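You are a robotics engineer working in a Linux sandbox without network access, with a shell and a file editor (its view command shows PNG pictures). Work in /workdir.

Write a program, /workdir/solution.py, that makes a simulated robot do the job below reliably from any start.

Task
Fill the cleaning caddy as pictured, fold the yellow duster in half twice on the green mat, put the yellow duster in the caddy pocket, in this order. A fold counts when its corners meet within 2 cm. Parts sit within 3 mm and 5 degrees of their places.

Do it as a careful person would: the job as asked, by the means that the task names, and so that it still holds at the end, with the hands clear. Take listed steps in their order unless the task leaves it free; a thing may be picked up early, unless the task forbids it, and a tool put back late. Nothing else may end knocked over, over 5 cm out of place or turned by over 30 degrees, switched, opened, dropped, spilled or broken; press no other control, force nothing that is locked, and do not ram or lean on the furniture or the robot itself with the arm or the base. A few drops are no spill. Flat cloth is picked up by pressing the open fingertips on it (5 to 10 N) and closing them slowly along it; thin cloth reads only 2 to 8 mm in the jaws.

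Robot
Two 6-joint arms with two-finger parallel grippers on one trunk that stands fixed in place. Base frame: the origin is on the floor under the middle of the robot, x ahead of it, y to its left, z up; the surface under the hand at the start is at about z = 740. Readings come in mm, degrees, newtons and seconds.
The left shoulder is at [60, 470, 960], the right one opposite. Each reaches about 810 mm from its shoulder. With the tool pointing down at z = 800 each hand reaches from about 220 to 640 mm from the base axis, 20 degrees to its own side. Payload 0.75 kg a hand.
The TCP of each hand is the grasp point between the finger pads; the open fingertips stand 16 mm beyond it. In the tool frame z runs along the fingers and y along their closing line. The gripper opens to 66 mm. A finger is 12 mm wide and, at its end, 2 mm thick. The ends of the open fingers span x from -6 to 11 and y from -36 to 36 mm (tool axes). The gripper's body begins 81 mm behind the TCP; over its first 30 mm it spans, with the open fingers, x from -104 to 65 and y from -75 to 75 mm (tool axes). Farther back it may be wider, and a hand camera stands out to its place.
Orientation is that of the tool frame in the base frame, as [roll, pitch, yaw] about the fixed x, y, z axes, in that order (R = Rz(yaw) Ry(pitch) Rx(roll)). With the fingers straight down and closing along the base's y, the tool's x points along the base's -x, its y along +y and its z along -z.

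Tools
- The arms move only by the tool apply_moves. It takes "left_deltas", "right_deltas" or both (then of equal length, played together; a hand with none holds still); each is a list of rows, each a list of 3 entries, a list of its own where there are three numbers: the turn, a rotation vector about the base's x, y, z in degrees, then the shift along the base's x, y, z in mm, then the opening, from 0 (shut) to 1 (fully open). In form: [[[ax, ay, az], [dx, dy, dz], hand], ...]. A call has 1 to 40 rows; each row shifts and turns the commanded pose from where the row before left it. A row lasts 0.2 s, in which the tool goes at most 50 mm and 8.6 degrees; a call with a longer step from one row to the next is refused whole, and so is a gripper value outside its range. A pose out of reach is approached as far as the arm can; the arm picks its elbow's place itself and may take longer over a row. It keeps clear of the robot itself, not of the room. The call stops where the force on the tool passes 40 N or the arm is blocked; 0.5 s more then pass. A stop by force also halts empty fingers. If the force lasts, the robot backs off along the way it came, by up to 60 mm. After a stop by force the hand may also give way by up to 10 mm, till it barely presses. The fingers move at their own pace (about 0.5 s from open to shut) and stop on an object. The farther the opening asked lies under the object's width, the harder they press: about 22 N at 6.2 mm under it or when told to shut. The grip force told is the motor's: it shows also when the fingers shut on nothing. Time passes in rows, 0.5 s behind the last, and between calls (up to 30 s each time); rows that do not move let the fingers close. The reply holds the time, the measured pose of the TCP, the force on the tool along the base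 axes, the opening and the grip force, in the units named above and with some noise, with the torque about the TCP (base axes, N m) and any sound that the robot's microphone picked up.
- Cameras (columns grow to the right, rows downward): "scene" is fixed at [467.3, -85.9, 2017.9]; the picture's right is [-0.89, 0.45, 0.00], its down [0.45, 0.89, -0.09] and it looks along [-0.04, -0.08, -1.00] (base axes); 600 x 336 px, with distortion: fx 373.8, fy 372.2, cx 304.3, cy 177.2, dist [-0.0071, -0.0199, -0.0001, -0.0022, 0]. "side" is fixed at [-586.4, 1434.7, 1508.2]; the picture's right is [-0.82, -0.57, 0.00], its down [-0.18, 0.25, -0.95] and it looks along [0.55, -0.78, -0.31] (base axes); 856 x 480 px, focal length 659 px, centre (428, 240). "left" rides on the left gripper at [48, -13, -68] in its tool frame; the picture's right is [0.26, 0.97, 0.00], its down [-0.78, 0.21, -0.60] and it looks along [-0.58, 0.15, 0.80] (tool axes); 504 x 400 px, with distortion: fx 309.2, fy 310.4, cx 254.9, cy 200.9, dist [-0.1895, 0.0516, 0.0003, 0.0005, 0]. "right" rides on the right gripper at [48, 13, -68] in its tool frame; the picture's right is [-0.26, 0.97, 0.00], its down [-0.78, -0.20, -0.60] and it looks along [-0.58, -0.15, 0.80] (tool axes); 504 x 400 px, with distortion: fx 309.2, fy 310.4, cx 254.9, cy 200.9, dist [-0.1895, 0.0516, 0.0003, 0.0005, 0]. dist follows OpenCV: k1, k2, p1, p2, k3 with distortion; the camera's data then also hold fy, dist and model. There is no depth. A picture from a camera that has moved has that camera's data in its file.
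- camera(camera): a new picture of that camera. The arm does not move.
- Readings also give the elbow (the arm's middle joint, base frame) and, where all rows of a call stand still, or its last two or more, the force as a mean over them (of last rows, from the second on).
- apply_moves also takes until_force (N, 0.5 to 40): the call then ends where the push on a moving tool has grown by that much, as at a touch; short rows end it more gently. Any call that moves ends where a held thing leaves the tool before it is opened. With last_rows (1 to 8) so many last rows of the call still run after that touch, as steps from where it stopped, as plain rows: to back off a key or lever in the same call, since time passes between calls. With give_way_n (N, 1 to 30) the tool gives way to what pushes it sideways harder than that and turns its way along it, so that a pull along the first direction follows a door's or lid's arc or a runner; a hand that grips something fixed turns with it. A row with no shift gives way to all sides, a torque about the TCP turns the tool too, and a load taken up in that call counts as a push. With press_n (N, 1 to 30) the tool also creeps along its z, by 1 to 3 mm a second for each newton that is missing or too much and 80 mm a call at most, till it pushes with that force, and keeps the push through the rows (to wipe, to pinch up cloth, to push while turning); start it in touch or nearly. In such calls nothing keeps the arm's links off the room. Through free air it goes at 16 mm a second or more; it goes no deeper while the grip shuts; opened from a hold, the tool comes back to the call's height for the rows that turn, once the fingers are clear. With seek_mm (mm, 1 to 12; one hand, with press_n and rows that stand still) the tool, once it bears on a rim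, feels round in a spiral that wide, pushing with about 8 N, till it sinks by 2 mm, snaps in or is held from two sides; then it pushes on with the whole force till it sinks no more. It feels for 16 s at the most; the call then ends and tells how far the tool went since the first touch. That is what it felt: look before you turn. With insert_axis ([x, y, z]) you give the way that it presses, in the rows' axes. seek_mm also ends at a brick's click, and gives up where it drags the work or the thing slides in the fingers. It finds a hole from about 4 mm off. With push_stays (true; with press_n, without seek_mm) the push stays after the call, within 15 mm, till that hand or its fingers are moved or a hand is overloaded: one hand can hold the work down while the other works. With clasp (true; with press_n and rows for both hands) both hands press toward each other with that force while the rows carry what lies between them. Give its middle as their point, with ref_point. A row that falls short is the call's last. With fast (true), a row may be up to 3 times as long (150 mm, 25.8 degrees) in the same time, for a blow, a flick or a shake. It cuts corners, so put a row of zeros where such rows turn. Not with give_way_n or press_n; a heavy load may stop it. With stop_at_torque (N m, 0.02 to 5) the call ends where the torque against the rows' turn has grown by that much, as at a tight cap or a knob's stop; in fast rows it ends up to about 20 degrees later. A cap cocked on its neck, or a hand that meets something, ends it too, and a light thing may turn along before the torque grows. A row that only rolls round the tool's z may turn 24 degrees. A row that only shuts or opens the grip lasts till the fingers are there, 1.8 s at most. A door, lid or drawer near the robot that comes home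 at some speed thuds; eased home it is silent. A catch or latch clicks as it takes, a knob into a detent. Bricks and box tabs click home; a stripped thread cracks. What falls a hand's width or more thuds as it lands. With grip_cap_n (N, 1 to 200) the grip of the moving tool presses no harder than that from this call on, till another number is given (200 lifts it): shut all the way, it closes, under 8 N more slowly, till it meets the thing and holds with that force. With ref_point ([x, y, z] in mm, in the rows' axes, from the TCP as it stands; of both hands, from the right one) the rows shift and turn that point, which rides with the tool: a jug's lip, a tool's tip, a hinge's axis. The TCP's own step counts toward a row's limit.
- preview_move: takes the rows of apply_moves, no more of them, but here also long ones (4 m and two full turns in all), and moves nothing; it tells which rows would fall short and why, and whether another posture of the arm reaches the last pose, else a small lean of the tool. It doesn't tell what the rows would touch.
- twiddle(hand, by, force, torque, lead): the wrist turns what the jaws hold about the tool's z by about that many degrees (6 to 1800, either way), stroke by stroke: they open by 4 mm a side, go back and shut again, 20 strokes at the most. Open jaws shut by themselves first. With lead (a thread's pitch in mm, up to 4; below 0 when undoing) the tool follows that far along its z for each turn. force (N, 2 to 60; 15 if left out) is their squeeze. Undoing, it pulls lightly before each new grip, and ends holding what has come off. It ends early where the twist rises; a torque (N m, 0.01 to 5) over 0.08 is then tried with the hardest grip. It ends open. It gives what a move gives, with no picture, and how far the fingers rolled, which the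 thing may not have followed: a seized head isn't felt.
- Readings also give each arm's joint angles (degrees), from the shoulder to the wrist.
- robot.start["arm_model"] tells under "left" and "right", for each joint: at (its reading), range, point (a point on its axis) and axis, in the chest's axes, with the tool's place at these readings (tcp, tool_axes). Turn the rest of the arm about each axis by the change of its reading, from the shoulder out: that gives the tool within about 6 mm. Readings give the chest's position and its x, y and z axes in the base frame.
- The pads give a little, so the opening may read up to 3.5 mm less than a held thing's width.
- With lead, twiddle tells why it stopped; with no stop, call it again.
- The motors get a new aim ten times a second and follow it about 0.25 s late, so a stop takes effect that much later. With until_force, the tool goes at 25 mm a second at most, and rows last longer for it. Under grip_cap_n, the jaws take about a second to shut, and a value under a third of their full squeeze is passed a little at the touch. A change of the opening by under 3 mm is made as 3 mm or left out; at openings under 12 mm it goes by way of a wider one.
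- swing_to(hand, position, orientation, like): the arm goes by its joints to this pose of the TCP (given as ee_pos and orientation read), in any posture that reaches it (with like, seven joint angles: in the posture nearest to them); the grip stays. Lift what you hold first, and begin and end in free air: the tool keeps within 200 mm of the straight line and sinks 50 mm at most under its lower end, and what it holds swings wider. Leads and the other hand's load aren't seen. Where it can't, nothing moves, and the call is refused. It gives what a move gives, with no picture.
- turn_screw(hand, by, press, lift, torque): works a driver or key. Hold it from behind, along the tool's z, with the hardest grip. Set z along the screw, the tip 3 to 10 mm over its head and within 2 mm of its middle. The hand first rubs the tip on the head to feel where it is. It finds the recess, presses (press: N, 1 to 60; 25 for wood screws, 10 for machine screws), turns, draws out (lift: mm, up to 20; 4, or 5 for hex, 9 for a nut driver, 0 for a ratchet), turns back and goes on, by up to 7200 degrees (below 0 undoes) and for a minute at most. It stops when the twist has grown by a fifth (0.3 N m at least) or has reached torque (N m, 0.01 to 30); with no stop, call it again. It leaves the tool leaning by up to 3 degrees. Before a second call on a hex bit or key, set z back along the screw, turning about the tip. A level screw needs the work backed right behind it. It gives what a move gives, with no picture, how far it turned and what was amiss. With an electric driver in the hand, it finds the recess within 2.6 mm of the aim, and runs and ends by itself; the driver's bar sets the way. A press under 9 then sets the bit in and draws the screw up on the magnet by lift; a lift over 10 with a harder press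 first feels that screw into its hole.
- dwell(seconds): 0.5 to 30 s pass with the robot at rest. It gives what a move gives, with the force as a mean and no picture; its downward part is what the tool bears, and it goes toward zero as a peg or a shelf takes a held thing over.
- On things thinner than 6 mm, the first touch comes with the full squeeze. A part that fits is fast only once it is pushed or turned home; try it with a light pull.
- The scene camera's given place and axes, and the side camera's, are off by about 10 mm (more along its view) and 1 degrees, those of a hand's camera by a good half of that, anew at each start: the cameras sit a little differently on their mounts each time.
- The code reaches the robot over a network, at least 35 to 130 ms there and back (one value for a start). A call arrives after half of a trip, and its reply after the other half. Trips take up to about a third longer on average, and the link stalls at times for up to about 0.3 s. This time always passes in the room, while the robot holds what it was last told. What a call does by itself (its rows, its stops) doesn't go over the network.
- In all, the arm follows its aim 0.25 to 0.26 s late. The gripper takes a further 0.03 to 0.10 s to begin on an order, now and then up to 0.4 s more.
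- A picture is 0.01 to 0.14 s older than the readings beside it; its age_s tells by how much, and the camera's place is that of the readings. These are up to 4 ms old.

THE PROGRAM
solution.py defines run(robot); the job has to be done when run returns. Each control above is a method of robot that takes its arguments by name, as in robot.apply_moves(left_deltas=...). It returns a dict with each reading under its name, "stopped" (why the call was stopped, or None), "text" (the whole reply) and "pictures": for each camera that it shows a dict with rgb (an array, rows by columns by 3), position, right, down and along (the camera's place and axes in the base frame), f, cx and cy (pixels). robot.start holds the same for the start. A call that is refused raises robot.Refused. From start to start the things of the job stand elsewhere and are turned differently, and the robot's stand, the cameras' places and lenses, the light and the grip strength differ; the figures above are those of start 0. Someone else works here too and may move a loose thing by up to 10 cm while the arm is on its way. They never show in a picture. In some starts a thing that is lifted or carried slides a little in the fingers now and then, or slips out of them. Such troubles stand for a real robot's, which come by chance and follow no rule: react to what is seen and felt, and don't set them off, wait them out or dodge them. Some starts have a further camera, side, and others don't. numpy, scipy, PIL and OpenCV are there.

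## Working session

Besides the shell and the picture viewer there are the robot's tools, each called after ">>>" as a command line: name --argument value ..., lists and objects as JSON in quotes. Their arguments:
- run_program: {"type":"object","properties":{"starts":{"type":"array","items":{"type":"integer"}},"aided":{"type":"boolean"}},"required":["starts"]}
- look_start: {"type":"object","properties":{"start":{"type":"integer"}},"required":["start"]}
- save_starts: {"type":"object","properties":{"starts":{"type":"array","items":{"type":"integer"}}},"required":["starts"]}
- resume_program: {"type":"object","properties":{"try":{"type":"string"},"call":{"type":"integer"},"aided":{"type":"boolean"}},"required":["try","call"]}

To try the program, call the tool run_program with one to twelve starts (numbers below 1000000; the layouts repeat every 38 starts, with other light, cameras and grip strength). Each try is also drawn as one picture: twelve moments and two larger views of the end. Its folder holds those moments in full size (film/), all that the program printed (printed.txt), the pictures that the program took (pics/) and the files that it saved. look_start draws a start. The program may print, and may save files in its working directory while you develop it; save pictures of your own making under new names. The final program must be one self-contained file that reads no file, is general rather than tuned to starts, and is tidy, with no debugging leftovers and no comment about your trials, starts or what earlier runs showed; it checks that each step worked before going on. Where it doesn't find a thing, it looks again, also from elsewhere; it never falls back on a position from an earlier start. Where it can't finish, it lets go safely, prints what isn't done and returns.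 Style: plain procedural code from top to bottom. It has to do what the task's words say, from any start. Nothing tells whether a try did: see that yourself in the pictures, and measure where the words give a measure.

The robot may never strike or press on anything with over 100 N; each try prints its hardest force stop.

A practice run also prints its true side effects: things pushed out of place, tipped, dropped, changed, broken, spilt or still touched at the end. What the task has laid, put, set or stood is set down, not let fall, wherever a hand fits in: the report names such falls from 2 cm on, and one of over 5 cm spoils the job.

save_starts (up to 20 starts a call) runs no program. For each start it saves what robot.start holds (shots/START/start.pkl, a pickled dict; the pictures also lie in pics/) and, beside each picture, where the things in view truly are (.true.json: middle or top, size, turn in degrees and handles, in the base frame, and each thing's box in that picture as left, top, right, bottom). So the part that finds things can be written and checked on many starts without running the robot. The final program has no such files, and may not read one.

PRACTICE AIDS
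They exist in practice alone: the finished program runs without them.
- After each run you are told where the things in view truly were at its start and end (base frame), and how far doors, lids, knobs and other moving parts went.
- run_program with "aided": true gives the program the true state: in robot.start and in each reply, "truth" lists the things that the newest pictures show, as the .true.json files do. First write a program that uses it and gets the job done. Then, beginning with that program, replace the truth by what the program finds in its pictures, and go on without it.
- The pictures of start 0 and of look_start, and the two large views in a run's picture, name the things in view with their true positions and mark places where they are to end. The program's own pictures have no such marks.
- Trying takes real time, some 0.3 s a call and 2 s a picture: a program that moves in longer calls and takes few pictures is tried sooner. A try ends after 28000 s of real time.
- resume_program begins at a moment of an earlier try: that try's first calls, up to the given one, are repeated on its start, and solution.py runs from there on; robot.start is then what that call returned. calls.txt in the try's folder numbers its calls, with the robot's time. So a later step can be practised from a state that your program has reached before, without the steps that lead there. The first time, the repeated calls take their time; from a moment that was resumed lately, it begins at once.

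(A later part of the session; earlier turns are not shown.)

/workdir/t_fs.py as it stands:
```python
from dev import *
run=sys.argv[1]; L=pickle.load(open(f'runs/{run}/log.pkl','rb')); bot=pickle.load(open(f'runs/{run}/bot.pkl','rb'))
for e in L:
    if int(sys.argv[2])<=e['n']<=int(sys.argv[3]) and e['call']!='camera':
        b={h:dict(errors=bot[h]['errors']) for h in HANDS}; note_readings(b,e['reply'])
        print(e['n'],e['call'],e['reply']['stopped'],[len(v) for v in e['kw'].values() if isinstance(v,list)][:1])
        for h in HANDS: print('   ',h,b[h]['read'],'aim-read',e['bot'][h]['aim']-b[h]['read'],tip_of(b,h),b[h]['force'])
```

>>> run_program --starts '[152,154,155,157,158,162,163,168,169,170,173,175]' --aided true

```text
start 152: the program ran to its end; ended at 1001 s after 441 calls; force stops 0; side effects: none; picture: runs/046_start152/film.png
truly, at the start (base frame, mm): cleaning caddy middle [497.0, -529.0, 753.0], turned -92.0 degrees; contact spray can middle [306.0, 272.0, 792.0], turned -56.0 degrees; key polish bottle middle [548.0, 134.0, 788.0], turned 142.0 degrees; swab tube middle [579.0, 216.0, 782.0], turned -48.0 degrees; key brush middle [475.0, 74.0, 786.0], turned -59.0 degrees; head cleaner bottle middle [617.0, 140.0, 775.0], turned -5.0 degrees; fader grease pot middle [309.0, 60.0, 763.0], turned -157.0 degrees; dust blower middle [489.0, 255.0, 794.0], turned -165.0 degrees; cleaning cassette box middle [459.0, 160.0, 773.0], turned -109.0 degrees; screen wipes pack middle [414.0, 66.0, 770.0], turned -98.0 degrees; yellow duster middle [414.0, -217.0, 743.0], its own corners [[252.0, -90.0, 743.0], [285.0, -369.0, 744.0], [567.0, -340.0, 743.0], [534.0, -61.0, 743.0]], 100% lying open; green mat top [410.0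, -185.0, 742.0], turned -90.0 degrees; caddy pocket top [423.0, -527.0, 746.0], turned -92.0 degrees; modular synth middle [440.0, 705.0, 772.0], turned -90.0 degrees; yellow patch plug middle [337.0, 534.0, 745.0], turned -176.0 degrees; yellow patch plug middle [293.0, 534.0, 745.0], turned -177.0 degrees
truly, at the end (base frame, mm): cleaning caddy middle [496.0, -529.0, 753.0], turned -92.0 degrees; contact spray can middle [642.0, -461.0, 798.0], turned 107.0 degrees; key polish bottle middle [642.0, -515.0, 794.0], turned 44.0 degrees; swab tube middle [641.0, -564.0, 788.0], turned 85.0 degrees; key brush middle [639.0, -609.0, 792.0], turned -119.0 degrees; head cleaner bottle middle [587.0, -458.0, 781.0], turned -98.0 degrees; fader grease pot middle [584.0, -515.0, 769.0], turned 142.0 degrees; dust blower middle [583.0, -589.0, 800.0], turned 135.0 degrees; cleaning cassette box middle [536.0, -490.0, 779.0], turned 89.0 degrees; screen wipes pack middle [535.0, -590.0, 776.0], turned 88.0 degrees; yellow duster middle [428.0, -523.0, 752.0], its own corners [[360.0, -462.0, 747.0], [357.0, -467.0, 761.0], [355.0, -468.0, 757.0], [363.0, -470.0, 748.0]], 27% lying open; green mat top [410.0, -185.0, 742.0], turned -90.0 degrees; caddy pocket top [422.0, -527.0, 746.0], turned -92.0 degrees; yellow patch plug middle [293.0, 534.0, 745.0], turned -177.0 degrees; yellow patch plug middle [337.0, 534.0, 745.0], turned -176.0 degrees; modular synth middle [440.0, 705.0, 772.0], turned -90.0 degrees
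Done: the caddy is filled, and the duster lies folded in its pocket.

start 154: the program ran to its end; ended at 1162 s after 528 calls; force stops 0; side effects: none; picture: runs/046_start154/film.png
truly, at the start (base frame, mm): cleaning caddy middle [475.0, -413.0, 753.0], turned 97.0 degrees; contact spray can middle [777.0, 230.0, 792.0], turned 134.0 degrees; key polish bottle middle [531.0, 404.0, 788.0], turned -45.0 degrees; swab tube middle [747.0, 389.0, 782.0], turned 0.0 degrees; key brush middle [536.0, 268.0, 786.0], turned 174.0 degrees; head cleaner bottle middle [594.0, 229.0, 775.0], turned -6.0 degrees; fader grease pot middle [611.0, 324.0, 763.0], turned 71.0 degrees; dust blower middle [357.0, 399.0, 794.0], turned 70.0 degrees; cleaning cassette box middle [460.0, 236.0, 773.0], turned -110.0 degrees; screen wipes pack middle [439.0, 324.0, 770.0], turned 158.0 degrees; yellow duster middle [511.0, -36.0, 743.0], its own corners [[354.0, 98.0, 743.0], [376.0, -182.0, 744.0], [659.0, -165.0, 743.0], [637.0, 115.0, 743.0]], 100% lying open; green mat top [510.0, -35.0, 742.0], turned -90.0 degrees; caddy pocket top [548.0, -404.0, 746.0], turned 97.0 degrees; yellow patch plug middle [393.0, 684.0, 745.0], turned -177.0 degrees; yellow patch plug middle [437.0, 684.0, 745.0], turned -176.0 degrees; yellow patch lead middle [415.0, 587.0, 742.0]
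truly, at the end (base frame, mm): cleaning caddy middle [478.0, -413.0, 753.0], turned 97.0 degrees; contact spray can middle [343.0, -503.0, 798.0], turned -8.0 degrees; key polish bottle middle [335.0, -449.0, 794.0], turned 127.0 degrees; swab tube middle [330.0, -401.0, 788.0], turned -24.0 degrees; key brush middle [325.0, -357.0, 792.0], turned 106.0 degrees; head cleaner bottle middle [399.0, -497.0, 781.0], turned -117.0 degrees; fader grease pot middle [394.0, -440.0, 769.0], turned -12.0 degrees; dust blower middle [383.0, -369.0, 800.0], turned 122.0 degrees; cleaning cassette box middle [444.0, -457.0, 779.0], turned -83.0 degrees; screen wipes pack middle [430.0, -358.0, 776.0], turned 98.0 degrees; yellow duster middle [554.0, -408.0, 751.0], its own corners [[484.0, -345.0, 747.0], [479.0, -362.0, 758.0], [473.0, -367.0, 754.0], [477.0, -373.0, 747.0]], 28% lying open; green mat top [510.0, -35.0, 742.0], turned -90.0 degrees; caddy pocket top [551.0, -403.0, 746.0], turned 97.0 degrees; yellow patch plug middle [393.0, 684.0, 745.0], turned -177.0 degrees; yellow patch lead middle [415.0, 587.0, 742.0]; yellow patch plug middle [437.0, 684.0, 745.0], turned -176.0 degrees
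Mishap: the left hand has not got hold of the duster
Done: the caddy is filled, and the duster lies folded in its pocket.

start 155: the program ran to its end; ended at 1263 s after 558 calls; force stops 0; side effects: none; picture: runs/046_start155/film.png
truly, at the start (base frame, mm): cleaning caddy middle [472.0, -455.0, 753.0], turned 103.0 degrees; contact spray can middle [559.0, 207.0, 792.0], turned -19.0 degrees; key polish bottle middle [347.0, 202.0, 788.0], turned 78.0 degrees; swab tube middle [651.0, 319.0, 782.0], turned 174.0 degrees; key brush middle [601.0, 141.0, 786.0], turned 38.0 degrees; head cleaner bottle middle [280.0, 218.0, 775.0], turned 117.0 degrees; fader grease pot middle [336.0, 336.0, 763.0], turned -179.0 degrees; dust blower middle [642.0, 230.0, 794.0], turned -72.0 degrees; cleaning cassette box middle [528.0, 308.0, 773.0], turned -57.0 degrees; screen wipes pack middle [411.0, 190.0, 770.0], turned -113.0 degrees; yellow duster middle [470.0, -66.0, 743.0], its own corners [[320.0, 75.0, 743.0], [328.0, -206.0, 744.0], [612.0, -202.0, 743.0], [603.0, 79.0, 743.0]], 100% lying open; green mat top [460.0, -85.0, 742.0], turned -90.0 degrees; caddy pocket top [543.0, -438.0, 746.0], turned 103.0 degrees; caddy leaflet middle [738.0, -78.0, 873.0], turned -91.0 degrees
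truly, at the end (base frame, mm): cleaning caddy middle [473.0, -455.0, 753.0], turned 103.0 degrees; contact spray can middle [347.0, -558.0, 798.0], turned -156.0 degrees; key polish bottle middle [336.0, -506.0, 794.0], turned 1.0 degrees; swab tube middle [325.0, -457.0, 788.0], turned -8.0 degrees; key brush middle [314.0, -414.0, 792.0], turned -39.0 degrees; head cleaner bottle middle [403.0, -546.0, 781.0], turned 40.0 degrees; fader grease pot middle [391.0, -490.0, 769.0], turned 104.0 degrees; dust blower middle [374.0, -420.0, 800.0], turned -162.0 degrees; cleaning cassette box middle [445.0, -502.0, 779.0], turned -77.0 degrees; screen wipes pack middle [420.0, -405.0, 776.0], turned -75.0 degrees; yellow duster middle [553.0, -450.0, 757.0], its own corners [[477.0, -395.0, 747.0], [474.0, -407.0, 757.0], [473.0, -407.0, 751.0], [481.0, -414.0, 747.0]], 26% lying open; green mat top [460.0, -85.0, 742.0], turned -90.0 degrees; caddy pocket top [545.0, -438.0, 746.0], turned 103.0 degrees; yellow patch plug middle [343.0, 634.0, 745.0], turned -177.0 degrees; yellow patch plug middle [387.0, 634.0, 745.0], turned -176.0 degrees; yellow patch lead middle [365.0, 537.0, 742.0]
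Mishap: stopped in row 8 (right hand): the held thing left the tool; the commanded pose is now the measured one
Done: the caddy is filled, and the duster lies folded in its pocket.

start 157: the program ran to its end; ended at 1062 s after 493 calls; force stops 0; side effects: none; picture: runs/046_start157/film.png
truly, at the start (base frame, mm): cleaning caddy middle [557.0, -436.0, 753.0], turned 106.0 degrees; contact spray can middle [420.0, 198.0, 792.0], turned -100.0 degrees; key polish bottle middle [664.0, 300.0, 788.0], turned -170.0 degrees; swab tube middle [479.0, 371.0, 782.0], turned -168.0 degrees; key brush middle [462.0, 289.0, 786.0], turned 35.0 degrees; head cleaner bottle middle [560.0, 369.0, 775.0], turned 59.0 degrees; fader grease pot middle [559.0, 217.0, 763.0], turned 11.0 degrees; dust blower middle [349.0, 382.0, 794.0], turned 43.0 degrees; cleaning cassette box middle [418.0, 324.0, 773.0], turned -88.0 degrees; screen wipes pack middle [295.0, 180.0, 771.0], turned 116.0 degrees; yellow duster middle [448.0, -49.0, 743.0], its own corners [[299.0, 94.0, 743.0], [305.0, -187.0, 744.0], [588.0, -186.0, 743.0], [583.0, 95.0, 743.0]], 100% lying open; green mat top [460.0, -35.0, 742.0], turned -90.0 degrees; caddy pocket top [628.0, -415.0, 746.0], turned 106.0 degrees
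truly, at the end (base frame, mm): cleaning caddy middle [557.0, -436.0, 753.0], turned 106.0 degrees; contact spray can middle [437.0, -545.0, 798.0], turned 128.0 degrees; key polish bottle middle [424.0, -494.0, 794.0], turned 86.0 degrees; swab tube middle [409.0, -445.0, 788.0], turned 13.0 degrees; key brush middle [396.0, -402.0, 792.0], turned -39.0 degrees; head cleaner bottle middle [491.0, -532.0, 781.0], turned 179.0 degrees; fader grease pot middle [477.0, -475.0, 769.0], turned -95.0 degrees; dust blower middle [457.0, -407.0, 800.0], turned -45.0 degrees; cleaning cassette box middle [530.0, -485.0, 779.0], turned -74.0 degrees; screen wipes pack middle [502.0, -388.0, 776.0], turned -73.0 degrees; yellow duster middle [634.0, -414.0, 750.0], its own corners [[558.0, -365.0, 747.0], [557.0, -361.0, 754.0], [549.0, -366.0, 751.0], [559.0, -380.0, 749.0]], 29% lying open; green mat top [460.0, -35.0, 742.0], turned -90.0 degrees; caddy pocket top [628.0, -415.0, 746.0], turned 106.0 degrees; yellow patch plug middle [343.0, 684.0, 745.0], turned -177.0 degrees; yellow patch lead middle [365.0, 587.0, 742.0]; yellow patch plug middle [387.0, 684.0, 745.0], turned -176.0 degrees
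Done: the caddy is filled, and the duster lies folded in its pocket.

start 158: the program ran to its end; ended at 1089 s after 501 calls; force stops 0; side effects: none; picture: runs/046_start158/film.png
truly, at the start (base frame, mm): cleaning caddy middle [464.0, -347.0, 753.0], turned -80.0 degrees; contact spray can middle [631.0, 370.0, 792.0], turned 12.0 degrees; key polish bottle middle [752.0, 305.0, 788.0], turned -61.0 degrees; swab tube middle [378.0, 331.0, 782.0], turned -53.0 degrees; key brush middle [497.0, 314.0, 786.0], turned -1.0 degrees; head cleaner bottle middle [391.0, 260.0, 775.0], turned -114.0 degrees; fader grease pot middle [303.0, 299.0, 763.0], turned 80.0 degrees; dust blower middle [585.0, 443.0, 794.0], turned -179.0 degrees; cleaning cassette box middle [438.0, 412.0, 773.0], turned -73.0 degrees; screen wipes pack middle [563.0, 325.0, 770.0], turned 84.0 degrees; yellow duster middle [449.0, 23.0, 743.0], its own corners [[302.0, 168.0, 743.0], [304.0, -113.0, 744.0], [587.0, -116.0, 743.0], [586.0, 164.0, 743.0]], 100% lying open; green mat top [460.0, 15.0, 742.0], turned -90.0 degrees; caddy pocket top [392.0, -360.0, 746.0], turned -80.0 degrees; yellow patch plug middle [343.0, 734.0, 745.0], turned -177.0 degrees; yellow patch plug middle [387.0, 734.0, 745.0], turned -176.0 degrees; yellow patch lead middle [365.0, 637.0, 742.0]
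truly, at the end (base frame, mm): cleaning caddy middle [464.0, -347.0, 753.0], turned -80.0 degrees; contact spray can middle [594.0, -252.0, 798.0], turned -38.0 degrees; key polish bottle middle [603.0, -304.0, 794.0], turned -155.0 degrees; swab tube middle [612.0, -353.0, 788.0], turned -162.0 degrees; key brush middle [620.0, -397.0, 792.0], turned -111.0 degrees; head cleaner bottle middle [538.0, -258.0, 781.0], turned 74.0 degrees; fader grease pot middle [547.0, -317.0, 769.0], turned 15.0 degrees; dust blower middle [561.0, -387.0, 800.0], turned 55.0 degrees; cleaning cassette box middle [496.0, -301.0, 779.0], turned 100.0 degrees; screen wipes pack middle [514.0, -399.0, 776.0], turned 100.0 degrees; yellow duster middle [400.0, -356.0, 753.0], its own corners [[322.0, -315.0, 747.0], [323.0, -314.0, 750.0], [317.0, -319.0, 748.0], [324.0, -328.0, 747.0]], 27% lying open; green mat top [460.0, 15.0, 742.0], turned -90.0 degrees; caddy pocket top [392.0, -359.0, 746.0], turned -80.0 degrees; yellow patch lead middle [365.0, 637.0, 742.0]; yellow patch plug middle [343.0, 734.0, 745.0], turned -177.0 degrees; yellow patch plug middle [387.0, 734.0, 745.0], turned -176.0 degrees
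Done: the caddy is filled, and the duster lies folded in its pocket.

start 162: the program ran to its end; ended at 1076 s after 512 calls; force stops 0; side effects: none; picture: runs/046_start162/film.png
truly, at the start (base frame, mm): cleaning caddy middle [443.0, -311.0, 753.0], turned -96.0 degrees; contact spray can middle [368.0, 250.0, 792.0], turned 6.0 degrees; key polish bottle middle [639.0, 492.0, 788.0], turned -37.0 degrees; swab tube middle [292.0, 253.0, 782.0], turned 145.0 degrees; key brush middle [758.0, 355.0, 786.0], turned -107.0 degrees; head cleaner bottle middle [435.0, 260.0, 775.0], turned 7.0 degrees; fader grease pot middle [651.0, 317.0, 763.0], turned -16.0 degrees; dust blower middle [539.0, 456.0, 794.0], turned 82.0 degrees; cleaning cassette box middle [513.0, 307.0, 773.0], turned -86.0 degrees; screen wipes pack middle [394.0, 375.0, 770.0], turned -65.0 degrees; yellow duster middle [479.0, 5.0, 743.0], its own corners [[324.0, 141.0, 743.0], [342.0, -139.0, 744.0], [625.0, -126.0, 743.0], [607.0, 154.0, 743.0]], 100% lying open; green mat top [460.0, 15.0, 742.0], turned -90.0 degrees; caddy pocket top [370.0, -304.0, 746.0], turned -96.0 degrees; yellow patch plug middle [343.0, 734.0, 745.0], turned -177.0 degrees; yellow patch plug middle [387.0, 734.0, 745.0], turned -176.0 degrees; yellow patch lead middle [365.0, 637.0, 742.0]
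truly, at the end (base frame, mm): cleaning caddy middle [443.0, -311.0, 753.0], turned -96.0 degrees; contact spray can middle [595.0, -254.0, 798.0], turned -13.0 degrees; key polish bottle middle [590.0, -305.0, 794.0], turned -145.0 degrees; swab tube middle [586.0, -356.0, 788.0], turned 153.0 degrees; key brush middle [580.0, -401.0, 792.0], turned 93.0 degrees; head cleaner bottle middle [541.0, -246.0, 781.0], turned -75.0 degrees; fader grease pot middle [533.0, -304.0, 769.0], turned -83.0 degrees; dust blower middle [527.0, -376.0, 800.0], turned -29.0 degrees; cleaning cassette box middle [486.0, -274.0, 779.0], turned -96.0 degrees; screen wipes pack middle [477.0, -374.0, 776.0], turned -96.0 degrees; yellow duster middle [383.0, -283.0, 760.0], its own corners [[317.0, -298.0, 747.0], [295.0, -341.0, 752.0], [297.0, -335.0, 747.0], [330.0, -311.0, 747.0]], 27% lying open; green mat top [460.0, 15.0, 742.0], turned -90.0 degrees; caddy pocket top [370.0, -304.0, 746.0], turned -96.0 degrees; yellow patch lead middle [365.0, 637.0, 742.0]; yellow patch plug middle [343.0, 734.0, 745.0], turned -177.0 degrees; yellow patch plug middle [387.0, 734.0, 745.0], turned -176.0 degrees
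Mishap: an arm fell short of its goal
Done: the caddy is filled, and the duster lies folded in its pocket.

start 163: the program ran to its end; ended at 1058 s after 481 calls; force stops 0; side effects: none; picture: runs/046_start163/film.png
truly, at the start (base frame, mm): cleaning caddy middle [438.0, -427.0, 753.0], turned -3.0 degrees; contact spray can middle [575.0, 387.0, 792.0], turned -101.0 degrees; key polish bottle middle [476.0, 287.0, 788.0], turned 110.0 degrees; swab tube middle [619.0, 216.0, 782.0], turned -145.0 degrees; key brush middle [560.0, 328.0, 786.0], turned -116.0 degrees; head cleaner bottle middle [396.0, 212.0, 775.0], turned -54.0 degrees; fader grease pot middle [283.0, 360.0, 763.0], turned -173.0 degrees; dust blower middle [697.0, 273.0, 794.0], turned -20.0 degrees; cleaning cassette box middle [365.0, 361.0, 773.0], turned -58.0 degrees; screen wipes pack middle [332.0, 230.0, 770.0], turned 103.0 degrees; yellow duster middle [458.0, -14.0, 743.0], its own corners [[292.0, 108.0, 743.0], [334.0, -170.0, 744.0], [615.0, -132.0, 743.0], [573.0, 146.0, 743.0]], 100% lying open; green mat top [460.0, -35.0, 742.0], turned -90.0 degrees; caddy pocket top [434.0, -500.0, 746.0], turned -3.0 degrees
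truly, at the end (base frame, mm): cleaning caddy middle [438.0, -427.0, 753.0], turned -3.0 degrees; contact spray can middle [372.0, -278.0, 798.0], turned -134.0 degrees; key polish bottle middle [427.0, -281.0, 794.0], turned 47.0 degrees; swab tube middle [476.0, -282.0, 788.0], turned 122.0 degrees; key brush middle [522.0, -286.0, 792.0], turned 165.0 degrees; head cleaner bottle middle [369.0, -334.0, 781.0], turned -101.0 degrees; fader grease pot middle [427.0, -339.0, 769.0], turned 124.0 degrees; dust blower middle [499.0, -341.0, 800.0], turned -68.0 degrees; cleaning cassette box middle [399.0, -386.0, 779.0], turned 177.0 degrees; screen wipes pack middle [499.0, -390.0, 776.0], turned 177.0 degrees; yellow duster middle [442.0, -498.0, 751.0], its own corners [[385.0, -427.0, 747.0], [387.0, -436.0, 766.0], [375.0, -434.0, 766.0], [386.0, -446.0, 748.0]], 28% lying open; green mat top [460.0, -35.0, 742.0], turned -90.0 degrees; caddy pocket top [434.0, -500.0, 746.0], turned -3.0 degrees; yellow patch lead middle [365.0, 587.0, 742.0]; orange patch lead middle [455.0, 512.0, 742.0]; purple patch lead middle [545.0, 512.0, 742.0]
Done: the caddy is filled, and the duster lies folded in its pocket.

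start 168: the program ran to its end; ended at 1298 s after 605 calls; force stops 0; side effects: none; picture: runs/046_start168/film.png
truly, at the start (base frame, mm): cleaning caddy middle [643.0, -500.0, 753.0], turned 93.0 degrees; contact spray can middle [596.0, 102.0, 792.0], turned -62.0 degrees; key polish bottle middle [652.0, 298.0, 788.0], turned 128.0 degrees; swab tube middle [688.0, 204.0, 782.0], turned -22.0 degrees; key brush middle [485.0, 140.0, 786.0], turned -177.0 degrees; head cleaner bottle middle [680.0, 138.0, 775.0], turned 133.0 degrees; fader grease pot middle [395.0, 326.0, 763.0], turned 31.0 degrees; dust blower middle [574.0, 210.0, 794.0], turned -172.0 degrees; cleaning cassette box middle [422.0, 219.0, 773.0], turned -88.0 degrees; screen wipes pack middle [417.0, 117.0, 770.0], turned 65.0 degrees; yellow duster middle [511.0, -136.0, 743.0], its own corners [[354.0, -2.0, 743.0], [376.0, -282.0, 744.0], [659.0, -265.0, 743.0], [637.0, 15.0, 743.0]], 100% lying open; green mat top [510.0, -135.0, 742.0], turned -90.0 degrees; caddy pocket top [716.0, -496.0, 746.0], turned 93.0 degrees; yellow patch plug middle [393.0, 584.0, 745.0], turned -177.0 degrees; yellow patch plug middle [437.0, 584.0, 745.0], turned -176.0 degrees; modular synth middle [540.0, 755.0, 772.0], turned -90.0 degrees
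truly, at the end (base frame, mm): cleaning caddy middle [645.0, -500.0, 753.0], turned 93.0 degrees; contact spray can middle [503.0, -578.0, 798.0], turned 152.0 degrees; key polish bottle middle [501.0, -526.0, 794.0], turned 11.0 degrees; swab tube middle [498.0, -475.0, 788.0], turned 162.0 degrees; key brush middle [497.0, -430.0, 792.0], turned 95.0 degrees; head cleaner bottle middle [559.0, -577.0, 781.0], turned 16.0 degrees; fader grease pot middle [559.0, -519.0, 769.0], turned 168.0 degrees; dust blower middle [552.0, -448.0, 800.0], turned 100.0 degrees; cleaning cassette box middle [608.0, -542.0, 779.0], turned 93.0 degrees; screen wipes pack middle [602.0, -441.0, 776.0], turned -87.0 degrees; yellow duster middle [703.0, -507.0, 758.0], its own corners [[807.0, -555.0, 748.0], [755.0, -431.0, 750.0], [753.0, -421.0, 747.0], [733.0, -438.0, 747.0]], 30% lying open; green mat top [510.0, -135.0, 742.0], turned -90.0 degrees; caddy pocket top [718.0, -496.0, 746.0], turned 93.0 degrees; yellow patch plug middle [393.0, 584.0, 745.0], turned -177.0 degrees; yellow patch plug middle [437.0, 584.0, 745.0], turned -176.0 degrees; yellow patch lead middle [415.0, 487.0, 742.0]
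Mishap: the screen wipes pack does not go into its hole
Mishap: the duster does not lie neatly in the pocket
Not done: the duster does not lie folded in the pocket.

start 169: the program ran to its end; ended at 1064 s after 493 calls; force stops 0; side effects: none; picture: runs/046_start169/film.png
truly, at the start (base frame, mm): cleaning caddy middle [438.0, -427.0, 753.0], turned 7.0 degrees; contact spray can middle [656.0, 348.0, 792.0], turned 58.0 degrees; key polish bottle middle [410.0, 385.0, 788.0], turned 69.0 degrees; swab tube middle [553.0, 376.0, 782.0], turned -118.0 degrees; key brush middle [518.0, 192.0, 786.0], turned 19.0 degrees; head cleaner bottle middle [359.0, 232.0, 775.0], turned -63.0 degrees; fader grease pot middle [408.0, 293.0, 763.0], turned 21.0 degrees; dust blower middle [488.0, 253.0, 794.0], turned 178.0 degrees; cleaning cassette box middle [484.0, 366.0, 773.0], turned -96.0 degrees; screen wipes pack middle [717.0, 239.0, 770.0], turned -22.0 degrees; yellow duster middle [520.0, -28.0, 743.0], its own corners [[355.0, 96.0, 743.0], [395.0, -183.0, 744.0], [676.0, -147.0, 743.0], [636.0, 131.0, 743.0]], 100% lying open; green mat top [510.0, -35.0, 742.0], turned -90.0 degrees; caddy pocket top [447.0, -500.0, 746.0], turned 7.0 degrees
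truly, at the end (base frame, mm): cleaning caddy middle [439.0, -427.0, 753.0], turned 7.0 degrees; contact spray can middle [349.0, -290.0, 798.0], turned -25.0 degrees; key polish bottle middle [402.0, -284.0, 794.0], turned -16.0 degrees; swab tube middle [450.0, -278.0, 788.0], turned 144.0 degrees; key brush middle [496.0, -272.0, 792.0], turned -34.0 degrees; head cleaner bottle middle [354.0, -346.0, 781.0], turned -56.0 degrees; fader grease pot middle [411.0, -341.0, 769.0], turned 13.0 degrees; dust blower middle [484.0, -330.0, 800.0], turned -176.0 degrees; cleaning cassette box middle [395.0, -392.0, 779.0], turned -173.0 degrees; screen wipes pack middle [492.0, -379.0, 776.0], turned 7.0 degrees; yellow duster middle [444.0, -500.0, 754.0], its own corners [[380.0, -441.0, 747.0], [373.0, -446.0, 755.0], [368.0, -450.0, 754.0], [375.0, -460.0, 747.0]], 27% lying open; green mat top [510.0, -35.0, 742.0], turned -90.0 degrees; caddy pocket top [448.0, -499.0, 746.0], turned 7.0 degrees; yellow patch plug middle [393.0, 684.0, 745.0], turned -177.0 degrees; yellow patch lead middle [415.0, 587.0, 742.0]; yellow patch plug middle [437.0, 684.0, 745.0], turned -176.0 degrees
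Done: the caddy is filled, and the duster lies folded in its pocket.

start 170: the program ran to its end; ended at 993 s after 476 calls; force stops 0; side effects: none; picture: runs/046_start170/film.png
truly, at the start (base frame, mm): cleaning caddy middle [494.0, -403.0, 754.0], turned -173.0 degrees; contact spray can middle [699.0, 207.0, 792.0], turned -84.0 degrees; key polish bottle middle [694.0, 271.0, 788.0], turned -34.0 degrees; swab tube middle [631.0, 362.0, 782.0], turned -159.0 degrees; key brush middle [514.0, 349.0, 786.0], turned -107.0 degrees; head cleaner bottle middle [459.0, 350.0, 775.0], turned -42.0 degrees; fader grease pot middle [371.0, 222.0, 763.0], turned 136.0 degrees; dust blower middle [486.0, 217.0, 794.0], turned -28.0 degrees; cleaning cassette box middle [312.0, 327.0, 773.0], turned -48.0 degrees; screen wipes pack middle [600.0, 292.0, 770.0], turned 99.0 degrees; yellow duster middle [461.0, -36.0, 743.0], its own corners [[304.0, 98.0, 743.0], [326.0, -182.0, 744.0], [609.0, -165.0, 743.0], [587.0, 115.0, 743.0]], 100% lying open; green mat top [460.0, -35.0, 742.0], turned -90.0 degrees; caddy pocket top [485.0, -330.0, 747.0], turned -173.0 degrees; caddy leaflet middle [745.0, -44.0, 873.0], turned -91.0 degrees; orange patch lead middle [455.0, 512.0, 742.0]; purple patch lead middle [545.0, 512.0, 742.0]
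truly, at the end (base frame, mm): cleaning caddy middle [494.0, -403.0, 754.0], turned -173.0 degrees; contact spray can middle [582.0, -541.0, 799.0], turned 178.0 degrees; key polish bottle middle [531.0, -547.0, 794.0], turned -148.0 degrees; swab tube middle [480.0, -552.0, 789.0], turned 57.0 degrees; key brush middle [436.0, -557.0, 792.0], turned 143.0 degrees; head cleaner bottle middle [578.0, -485.0, 781.0], turned 142.0 degrees; fader grease pot middle [519.0, -489.0, 769.0], turned 10.0 degrees; dust blower middle [450.0, -500.0, 800.0], turned 160.0 degrees; cleaning cassette box middle [538.0, -438.0, 780.0], turned -173.0 degrees; screen wipes pack middle [438.0, -451.0, 777.0], turned 6.0 degrees; yellow duster middle [308.0, -130.0, 752.0], its own corners [[263.0, -62.0, 741.0], [215.0, -117.0, 743.0], [224.0, -111.0, 741.0], [269.0, -76.0, 741.0]], 26% lying open; green mat top [460.0, -35.0, 742.0], turned -90.0 degrees; caddy pocket top [485.0, -330.0, 747.0], turned -173.0 degrees; yellow patch plug middle [343.0, 684.0, 745.0], turned -177.0 degrees; yellow patch lead middle [365.0, 587.0, 742.0]; yellow patch plug middle [387.0, 684.0, 745.0], turned -176.0 degrees
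Mishap: an arm fell short of its goal
Mishap: the pocket is out of reach
Not done: the duster does not lie folded in the pocket.

start 173: the program ran to its end; ended at 1019 s after 473 calls; force stops 0; side effects: none; picture: runs/046_start173/film.png
truly, at the start (base frame, mm): cleaning caddy middle [486.0, -427.0, 753.0], turned -94.0 degrees; contact spray can middle [410.0, 150.0, 792.0], turned 178.0 degrees; key polish bottle middle [485.0, 193.0, 788.0], turned -97.0 degrees; swab tube middle [319.0, 159.0, 782.0], turned -90.0 degrees; key brush middle [543.0, 143.0, 786.0], turned -118.0 degrees; head cleaner bottle middle [592.0, 263.0, 775.0], turned 72.0 degrees; fader grease pot middle [524.0, 309.0, 763.0], turned -44.0 degrees; dust blower middle [610.0, 194.0, 794.0], turned 91.0 degrees; cleaning cassette box middle [434.0, 292.0, 773.0], turned -50.0 degrees; screen wipes pack middle [748.0, 195.0, 770.0], turned -109.0 degrees; yellow duster middle [475.0, -102.0, 743.0], its own corners [[311.0, 23.0, 743.0], [348.0, -256.0, 744.0], [630.0, -223.0, 743.0], [593.0, 56.0, 743.0]], 100% lying open; green mat top [460.0, -85.0, 742.0], turned -90.0 degrees; caddy pocket top [413.0, -422.0, 746.0], turned -94.0 degrees; yellow patch plug middle [343.0, 634.0, 745.0], turned -177.0 degrees; yellow patch plug middle [387.0, 634.0, 745.0], turned -176.0 degrees; orange patch plug middle [433.0, 559.0, 745.0], turned -177.0 degrees
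truly, at the end (base frame, mm): cleaning caddy middle [486.0, -427.0, 753.0], turned -94.0 degrees; contact spray can middle [637.0, -366.0, 798.0], turned -170.0 degrees; key polish bottle middle [633.0, -419.0, 794.0], turned 168.0 degrees; swab tube middle [630.0, -469.0, 788.0], turned -78.0 degrees; key brush middle [627.0, -513.0, 792.0], turned 152.0 degrees; head cleaner bottle middle [581.0, -360.0, 781.0], turned -6.0 degrees; fader grease pot middle [575.0, -418.0, 769.0], turned -138.0 degrees; dust blower middle [572.0, -489.0, 800.0], turned -3.0 degrees; cleaning cassette box middle [529.0, -389.0, 779.0], turned 86.0 degrees; screen wipes pack middle [523.0, -490.0, 776.0], turned 86.0 degrees; yellow duster middle [419.0, -424.0, 751.0], its own corners [[368.0, -350.0, 747.0], [360.0, -363.0, 760.0], [351.0, -357.0, 759.0], [365.0, -375.0, 747.0]], 27% lying open; green mat top [460.0, -85.0, 742.0], turned -90.0 degrees; caddy pocket top [413.0, -422.0, 746.0], turned -94.0 degrees; yellow patch plug middle [387.0, 634.0, 745.0], turned -176.0 degrees; yellow patch lead middle [365.0, 537.0, 742.0]; orange patch plug middle [433.0, 559.0, 745.0], turned -177.0 degrees
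Done: the caddy is filled, and the duster lies folded in its pocket.

start 175: the program ran to its end; ended at 1213 s after 558 calls; force stops 0; side effects: none; picture: runs/046_start175/film.png
truly, at the start (base frame, mm): cleaning caddy middle [445.0, -397.0, 753.0], turned -88.0 degrees; contact spray can middle [428.0, 225.0, 792.0], turned -55.0 degrees; key polish bottle middle [324.0, 210.0, 788.0], turned 58.0 degrees; swab tube middle [487.0, 259.0, 782.0], turned 95.0 degrees; key brush middle [703.0, 208.0, 786.0], turned 179.0 degrees; head cleaner bottle middle [582.0, 425.0, 775.0], turned -60.0 degrees; fader grease pot middle [584.0, 343.0, 763.0], turned -160.0 degrees; dust blower middle [583.0, 219.0, 794.0], turned -102.0 degrees; cleaning cassette box middle [376.0, 317.0, 773.0], turned -55.0 degrees; screen wipes pack middle [254.0, 311.0, 770.0], turned -109.0 degrees; yellow duster middle [406.0, -12.0, 743.0], its own corners [[254.0, 127.0, 743.0], [266.0, -154.0, 744.0], [550.0, -146.0, 743.0], [537.0, 135.0, 743.0]], 100% lying open; green mat top [410.0, -35.0, 742.0], turned -90.0 degrees; caddy pocket top [371.0, -400.0, 746.0], turned -88.0 degrees; caddy leaflet middle [694.0, -47.0, 873.0], turned -91.0 degrees; orange patch lead middle [405.0, 512.0, 742.0]
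truly, at the end (base frame, mm): cleaning caddy middle [447.0, -394.0, 753.0], turned -89.0 degrees; contact spray can middle [590.0, -319.0, 798.0], turned -129.0 degrees; key polish bottle middle [593.0, -372.0, 794.0], turned 0.0 degrees; swab tube middle [593.0, -421.0, 788.0], turned -84.0 degrees; key brush middle [594.0, -467.0, 792.0], turned 45.0 degrees; head cleaner bottle middle [535.0, -319.0, 781.0], turned -164.0 degrees; fader grease pot middle [534.0, -377.0, 769.0], turned 111.0 degrees; dust blower middle [539.0, -449.0, 800.0], turned 135.0 degrees; cleaning cassette box middle [485.0, -352.0, 779.0], turned 91.0 degrees; screen wipes pack middle [490.0, -454.0, 776.0], turned -89.0 degrees; yellow duster middle [386.0, -401.0, 751.0], its own corners [[326.0, -345.0, 747.0], [291.0, -350.0, 752.0], [290.0, -353.0, 747.0], [324.0, -359.0, 747.0]], 29% lying open; green mat top [410.0, -35.0, 742.0], turned -90.0 degrees; caddy pocket top [374.0, -396.0, 746.0], turned -89.0 degrees; yellow patch lead middle [315.0, 587.0, 742.0]; orange patch plug middle [383.0, 609.0, 745.0], turned -177.0 degrees; orange patch lead middle [405.0, 512.0, 742.0]
Mishap: the cleaning cassette box is not where it was
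Mishap: an arm fell short of its goal
Mishap: the duster's lowest layer was not caught
Mishap: the duster's lowest layer was not caught
Done: the caddy is filled, and the duster lies folded in its pocket.
```

```bash
cd /workdir; for d in runs/046_*; do echo "${d#*start}: $(grep -h "\] R \|\] R[0-9]\|TROUBLE\|under\|Error\|gaps\|lead\|MOVED" $d/say.txt | cut -d' ' -f1,3- | uniq | tr -s ' ' | cut -c1-90| tr '\n' ';')"; done; grep -c STUCK runs/046_*/say.txt | tr '\n' ' '; grep -h glance runs/046_*/say.txt | awk '$NF<0.6' | cut -c1-80
```

```text
152: [396 R pairs 283 283 overhang 373;[404 gaps 3.0 2.1;[408 R1 [10 -3] [ 1 -2];[410 R pairs 11 4 overhang 461;[418 gaps 3.6 1.8;[424 R [ 2 10 6] [-6 -6 -6] z749 max 12 overhang 386;[429 gaps 4.5;[431 under 0.06 [ 78. 103. 97. 77.];[436 R3 [-2 6 3] [-8 -5 -5] z761 max 15;[438 R [-2 6 3] [-8 -5 -5] z761 max 15 overhang -11;
154: [466 R pairs 284 284 overhang 426;[477 gaps 3.1 4.4;[482 R1 [ 7 -2] [-3 -2];[484 R pairs 8 5 overhang 402;[494 gaps 2.0 2.4;[494 TROUBLE the left hand has not got hold of the duster;[498 R pairs 5 4 overhang 396;[505 gaps 4.8 2.0;[511 R [12 18 10] [-20 -18 -16] z749 max 26 overhang 267;[516 gaps 3.7;[518 under 0.10 [ 80. 103. 101. 73.];[523 R3 [13 16 9] [-26 -19 -15] z758 max 29;[525 R [13 16 9] [-26 -19 -15] z758 max 29 overhang -8;
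155: [470 TROUBLE stopped in row 8 (right hand): the held thing left the tool; the commanded po;[515 R pairs 283 284 overhang 455;[522 gaps 2.3 3.3;[526 R1 [ 7 -3] [-2 -2];[528 R pairs 8 4 overhang 457;[536 gaps 4.0 2.0;[542 R [11 19 20] [-14 -14 -23] z747 max 30 overhang 317;[546 gaps 5.3;[548 under 0.06 [ 83. 105. 82. 74.];[553 R3 [1 7 6] [-19 -11 -11] z757 max 19;[555 R [1 7 6] [-19 -11 -11] z757 max 19 overhang 3;
157: [443 R pairs 284 283 overhang 483;[452 gaps 2.3 2.3;[456 R1 [ 8 -3] [ 2 -2];[458 R pairs 9 4 overhang 460;[469 gaps 3.1 2.0;[475 R [ 8 12 6] [-14 -5 -3] z749 max 16 overhang 317;[481 gaps 3.9;[483 under 0.14 [ 80. 103. 98. 84.];[488 R3 [3 9 0] [-15 1 4] z754 max 20;[490 R [3 9 0] [-15 1 4] z754 max 20 overhang -10;
158: [458 R pairs 284 283 overhang 433;[465 gaps 2.9 2.2;[469 R1 [ 7 -3] [-1 -4];[471 R pairs 8 5 overhang 391;[476 gaps 3.0 1.8;[482 R [ 4 11 8] [-10 -3 -4] z749 max 12 overhang 256;[489 gaps 4.2;[491 under 0.16 [80. 91. 80. 75.];[496 R3 [ 3 6 -1] [-13 -2 1] z750 max 14;[498 R [ 3 6 -1] [-13 -2 1] z750 max 14 overhang -11;
162: [464 R pairs 283 283 overhang 382;[471 gaps 3.4 2.2;[476 R1 [ 6 -3] [-2 -2];[478 R pairs 7 4 overhang 326;[485 gaps 3.2 1.8;[488 lead stopped an arm fell short of its goal;[490 TROUBLE an arm fell short of its goal;[494 R [-9 17 19] [ -8 -35 -36] z746 max 41 overhang 176;[499 gaps 3.6;[501 under 0.29 [22. 1. -1. 14.];[506 R3 [ 9 41 48] [-16 8 8] z752 max 49;[508 R [ 9 41 48] [-16 8 8] z752 max 49 overhang 3;
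163: [441 R pairs 283 284 overhang 555;[446 gaps 4.4 2.7;[451 R1 [ 9 -3] [ 0 -3];[453 R pairs 10 4 overhang 474;[459 gaps 3.1 2.7;[465 R [ 4 12 6] [-12 -6 -5] z749 max 14 overhang 357;[469 gaps 4.1;[471 under 0.12 [79. 86. 80. 75.];[476 !! MOVED cleaning cassette box [399.0, -382.0, 780.0] [399.0, -386.0, 779.0] 0 during;[476 R3 [-2 10 -2] [-19 -7 -9] z766 max 24;[478 R [-2 10 -2] [-19 -7 -9] z766 max 24 overhang -14;
168: [429 TROUBLE the screen wipes pack does not go into its hole;[558 R pairs 284 284 overhang 420;[564 gaps 2.2 2.2;[569 R1 [ 7 -2] [-2 -2];[571 R pairs 8 4 overhang 471;[580 gaps 2.5 2.0;[586 R [11 19 14] [-17 -9 -11] z748 max 21 overhang 365;[591 gaps 4.2;[593 under 0.31 [ 1. 89. 80. 71.];[600 R3 [107 126 116] [-88 -70 -67] z750 max 144;[602 R [107 126 116] [-88 -70 -67] z750 max 144 overhang 33;[602 TROUBLE the duster does not lie neatly in the pocket;
169: [445 R pairs 283 283 overhang 506;[454 gaps 2.0 2.2;[459 R1 [ 6 -3] [-1 -3];[461 R pairs 7 4 overhang 487;[468 gaps 3.5 2.0;[474 R [11 15 11] [-14 -10 -12] z749 max 18 overhang 357;[481 gaps 3.8;[483 under 0.20 [ 79. 108. 85. 76.];[488 R3 [ 8 13 8] [-18 -7 -4] z755 max 20;[490 R [ 8 13 8] [-18 -7 -4] z755 max 20 overhang -12;
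170: [424 !! MOVED yellow duster [461.0, -36.0, 743.0] [461.0, -30.0, 743.0] None during apply_;[444 R pairs 284 284 overhang 362;[452 gaps 2.0 2.2;[456 R1 [ 7 -4] [ 0 -3];[458 R pairs 9 4 overhang 325;[463 gaps 3.1 1.9;[466 lead stopped an arm fell short of its goal;[469 TROUBLE an arm fell short of its goal;[473 R [-2 50 60] [-15 -38 -41] z743 max 73 overhang 212;[473 TROUBLE the pocket is out of reach;
173: [427 R pairs 284 284 overhang 392;[435 gaps 5.1 2.3;[440 R1 [ 8 -1] [-2 -1];[442 R pairs 8 4 overhang 390;[450 gaps 3.1 2.0;[456 R [10 15 11] [-14 -7 -9] z749 max 17 overhang 279;[461 gaps 5.1;[463 under 0.08 [80. 88. 83. 76.];[468 R3 [ 2 17 7] [-25 -8 -13] z760 max 26;[470 R [ 2 17 7] [-25 -8 -13] z760 max 26 overhang -7;
175: [331 !! MOVED yellow duster [406.0, -12.0, 743.0] [399.0, -12.0, 743.0] None during apply_;[332 !! MOVED yellow duster [399.0, -12.0, 743.0] [391.0, -12.0, 743.0] None during apply_;[420 TROUBLE the cleaning cassette box is not where it was;[481 R pairs 281 284 overhang 436;[490 gaps 3.0 3.0;[494 R1 [ 8 -3] [ 1 -3];[496 R pairs 9 4 overhang 380;[506 gaps 3.6 2.0;[509 lead stopped an arm fell short of its goal;[511 TROUBLE an arm fell short of its goal;[515 R [-5 36 41] [-12 -42 -43] z746 max 59 overhang 279;[519 gaps 4.6;[521 under 0.55 [7. 5. 1. 3.];[524 TROUBLE the duster's lowest layer was not caught;[528 R [ 4 48 56] [-15 -48 -53] z746 max 77 overhang 264;[532 gaps 9.2;[534 under 0.65 [41. 36. 10. 32.];[537 TROUBLE the duster's lowest layer was not caught;[541 R [ 7 44 56] [-15 -44 -51] z746 max 76 overhang 256;[545 gaps 4.6;[547 under 0.47 [5. 8. 1. 2.];[551 !! MOVED contact spray can [586.0, -320.0, 798.0] [590.0, -319.0, 798.0] 0 during app;[551 !! MOVED cleaning cassette box [483.0, -355.0, 779.0] [488.0, -352.0, 780.0] 172 duri;[552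 R3 [ 5 37 35] [-13 0 3] z752 max 37;[554 R [ 5 37 35] [-13 0 3] z752 max 37 overhang -0;
runs/046_start152/say.txt:0 runs/046_start154/say.txt:2 runs/046_start155/say.txt:5 runs/046_start157/say.txt:0 runs/046_start158/say.txt:1 runs/046_start162/say.txt:2 runs/046_start163/say.txt:0 runs/046_start168/say.txt:12 runs/046_start169/say.txt:0 runs/046_start170/say.txt:0 runs/046_start173/say.txt:2 runs/046_start175/say.txt:1 [111 270s]    glance [0. 0. 0.] n 0 share 0.00
[115 275s]    glance [0. 0. 0.] n 0 share 0.00
[113 276s]    glance [ 1.3 -3.  -1.7] n 133 share 0.57
[161 349s]    glance [-0.9 -0.2 -0.1] n 15 share 0.40
[88 226s]    glance [2.5 2.7 0.4] n 126 share 0.58
[331 667s]    glance [0. 0. 0.] n 0 share 0.00
[335 672s]    glance [0. 0. 0.] n 0 share 0.00
[153 332s]    glance [0. 0. 0.] n 0 share 0.00
[157 337s]    glance [0. 0. 0.] n 0 share 0.00
```

```bash
cd /workdir && for s in 162 170 175; do grep -A8 "pairs [0-9] [0-9] " runs/046_start$s/say.txt | cut -c1-150; done; python3 t_fs.py 046_start162 485 491; python3 t_fs.py 046_start175 506 512
```

```text
[478 977s] R pairs 7 4 overhang 326
[478 977s] plan 9.4 [20. 24.  0.] [5. 0. 0.]
[484 999s] stray 0
[485 1010s] gaps 3.2 1.8
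[486 1014s]    anchor left [ -4.9   0.1  -3.3  40.6  -2.3 -70.7]
[487 1015s]    anchor right [ -2.9 -22.9  34.1   8.5  -3.4  42.5]
[488 1016s] lead stopped an arm fell short of its goal
[489 1017s]    anchor left [ -4.1   2.6  -6.5  31.9   4.2 -53.7]
[489 1017s]    anchor right [ -3.  -17.7  25.8   8.3  -3.1  31.5]
[458 933s] R pairs 9 4 overhang 325
[458 933s] plan 9.4 [10. 24.  0.] [15.  0.  0.]
[462 952s] stray 0
[463 963s] gaps 3.1 1.9
[464 967s]    anchor left [ -4.    0.9  -4.4  33.5  -0.3 -58.5]
[465 968s]    anchor right [ -3.3 -19.8  28.    8.3  -1.1  38.3]
[466 969s] lead stopped an arm fell short of its goal
[467 971s]    anchor left [ -2.3   2.9  -7.2  17.9   6.2 -30.1]
[468 972s]    anchor right [-2.5 -9.5 11.9  5.1 -1.1 14.7]
[496 1042s] R pairs 9 4 overhang 380
[496 1042s] plan 9.1 [20. 24.  0.] [20.  0.  0.]
[505 1067s] stray 0
[506 1078s] gaps 3.6 2.0
[507 1083s]    anchor left [ -2.5   0.5  -3.   32.   -0.6 -54.1]
[508 1083s]    anchor right [ -1.3 -20.   28.4   9.   -2.   37.3]
[509 1084s] lead stopped an arm fell short of its goal
[510 1085s]    anchor left [ -2.4   0.5  -3.2  31.6  -0.3 -53.8]
[510 1085s]    anchor right [ -1.3 -19.9  27.6   9.1  -1.7  36.4]
485 apply_moves None [17]
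506 apply_moves None [17]Traceback (most recent call last):
  File "/workdir/t_fs.py", line 7, in <module>
    for h in HANDS: print('   ',h,b[h]['read'],'aim-read',e['bot'][h]['aim']-b[h]['read'],tip_of(b,h),b[h]['force'])
                                                                                          ^^^^^^
NameError: name 'tip_of' is not defined
Traceback (most recent call last):
  File "/workdir/t_fs.py", line 7, in <module>
    for h in HANDS: print('   ',h,b[h]['read'],'aim-read',e['bot'][h]['aim']-b[h]['read'],tip_of(b,h),b[h]['force'])
                                                                                          ^^^^^^
NameError: name 'tip_of' is not defined
```

```bash
cd /workdir && cat t_fs.py; cat e24.py; grep -h "plan " runs/046_*/say.txt | cut -c1-100
```

```text
from dev import *
run=sys.argv[1]; L=pickle.load(open(f'runs/{run}/log.pkl','rb')); bot=pickle.load(open(f'runs/{run}/bot.pkl','rb'))
for e in L:
    if int(sys.argv[2])<=e['n']<=int(sys.argv[3]) and e['call']!='camera':
        b={h:dict(errors=bot[h]['errors']) for h in HANDS}; note_readings(b,e['reply'])
        print(e['n'],e['call'],e['reply']['stopped'],[len(v) for v in e['kw'].values() if isinstance(v,list)][:1])
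        for h in HANDS: print('   ',h,b[h]['read'],'aim-read',e['bot'][h]['aim']-b[h]['read'],tip_of(b,h),b[h]['force'])
STARTS = [0, 1, 7, 19, 22, 16, 9, 8, 20, 39, 4, 2]
VARIANTS = [dict(bite=48, lat=8), dict(bite=48, lat=2), dict(bite=54, lat=6)]


def experiment(bot):
    k = STARTS.index(START)
    LIMIT[0] = 400
    CFG.update(VARIANTS[k % 3], tries=5, lean2=(25, 42)[k % 2])
    say('cfg', *VARIANTS[k % 3].values(), CFG['lean2'])
    quick_bearings(bot)
    tidy_duster(bot)
    is_in_pocket(bot, see_duster(bot))
    say('R', corner_report(bot))
[396 832s] plan 6.2 [ 0. 21.  0.] [ 25.   0. 180.]
[410 891s] plan 9.8 [25. 27.  0.] [20.  0.  0.]
[466 930s] plan 4.8 [-5.  9.  0.] [ 25.   0. 180.]
[484 994s] plan 9.6 [ 5. 33.  0.] [5. 0. 0.]
[498 1048s] plan 9.8 [ 5. 33.  0.] [5. 0. 0.]
[515 1092s] plan 4.4 [0. 6. 0.] [ 25.   0. 180.]
[528 1149s] plan 9.4 [15. 27.  0.] [15.  0.  0.]
[443 893s] plan 4.3 [0. 6. 0.] [ 25.   0. 180.]
[458 951s] plan 9.5 [10. 24.  0.] [15.  0.  0.]
[458 929s] plan 4.2 [10.  6.  0.] [ 25.   0. 180.]
[471 983s] plan 9.5 [25. 27.  0.] [5. 0. 0.]
[464 917s] plan 4.3 [10.  6.  0.] [ 25.   0. 180.]
[478 977s] plan 9.4 [20. 24.  0.] [5. 0. 0.]
[441 891s] plan 4.6 [0. 0. 0.] [25.  0.  0.]
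[453 948s] plan 9.6 [15. 27.  0.] [15.  0.  0.]
[558 1115s] plan 6.6 [-5. 21.  0.] [ 25.   0. 180.]
[571 1174s] plan 9.8 [10. 36.  0.] [5. 0. 0.]
[445 889s] plan 5.4 [-5.  0.  0.] [25.  0.  0.]
[461 948s] plan 9.6 [ 5. 33.  0.] [5. 0. 0.]
[444 874s] plan 4.4 [5. 6. 0.] [ 25.   0. 180.]
[458 933s] plan 9.4 [10. 24.  0.] [15.  0.  0.]
[427 842s] plan 4.5 [5. 9. 0.] [ 25.   0. 180.]
[442 906s] plan 9.4 [10. 24.  0.] [15.  0.  0.]
[481 980s] plan 4.2 [0. 6. 0.] [ 25.   0. 180.]
[496 1042s] plan 9.1 [20. 24.  0.] [20.  0.  0.]
```

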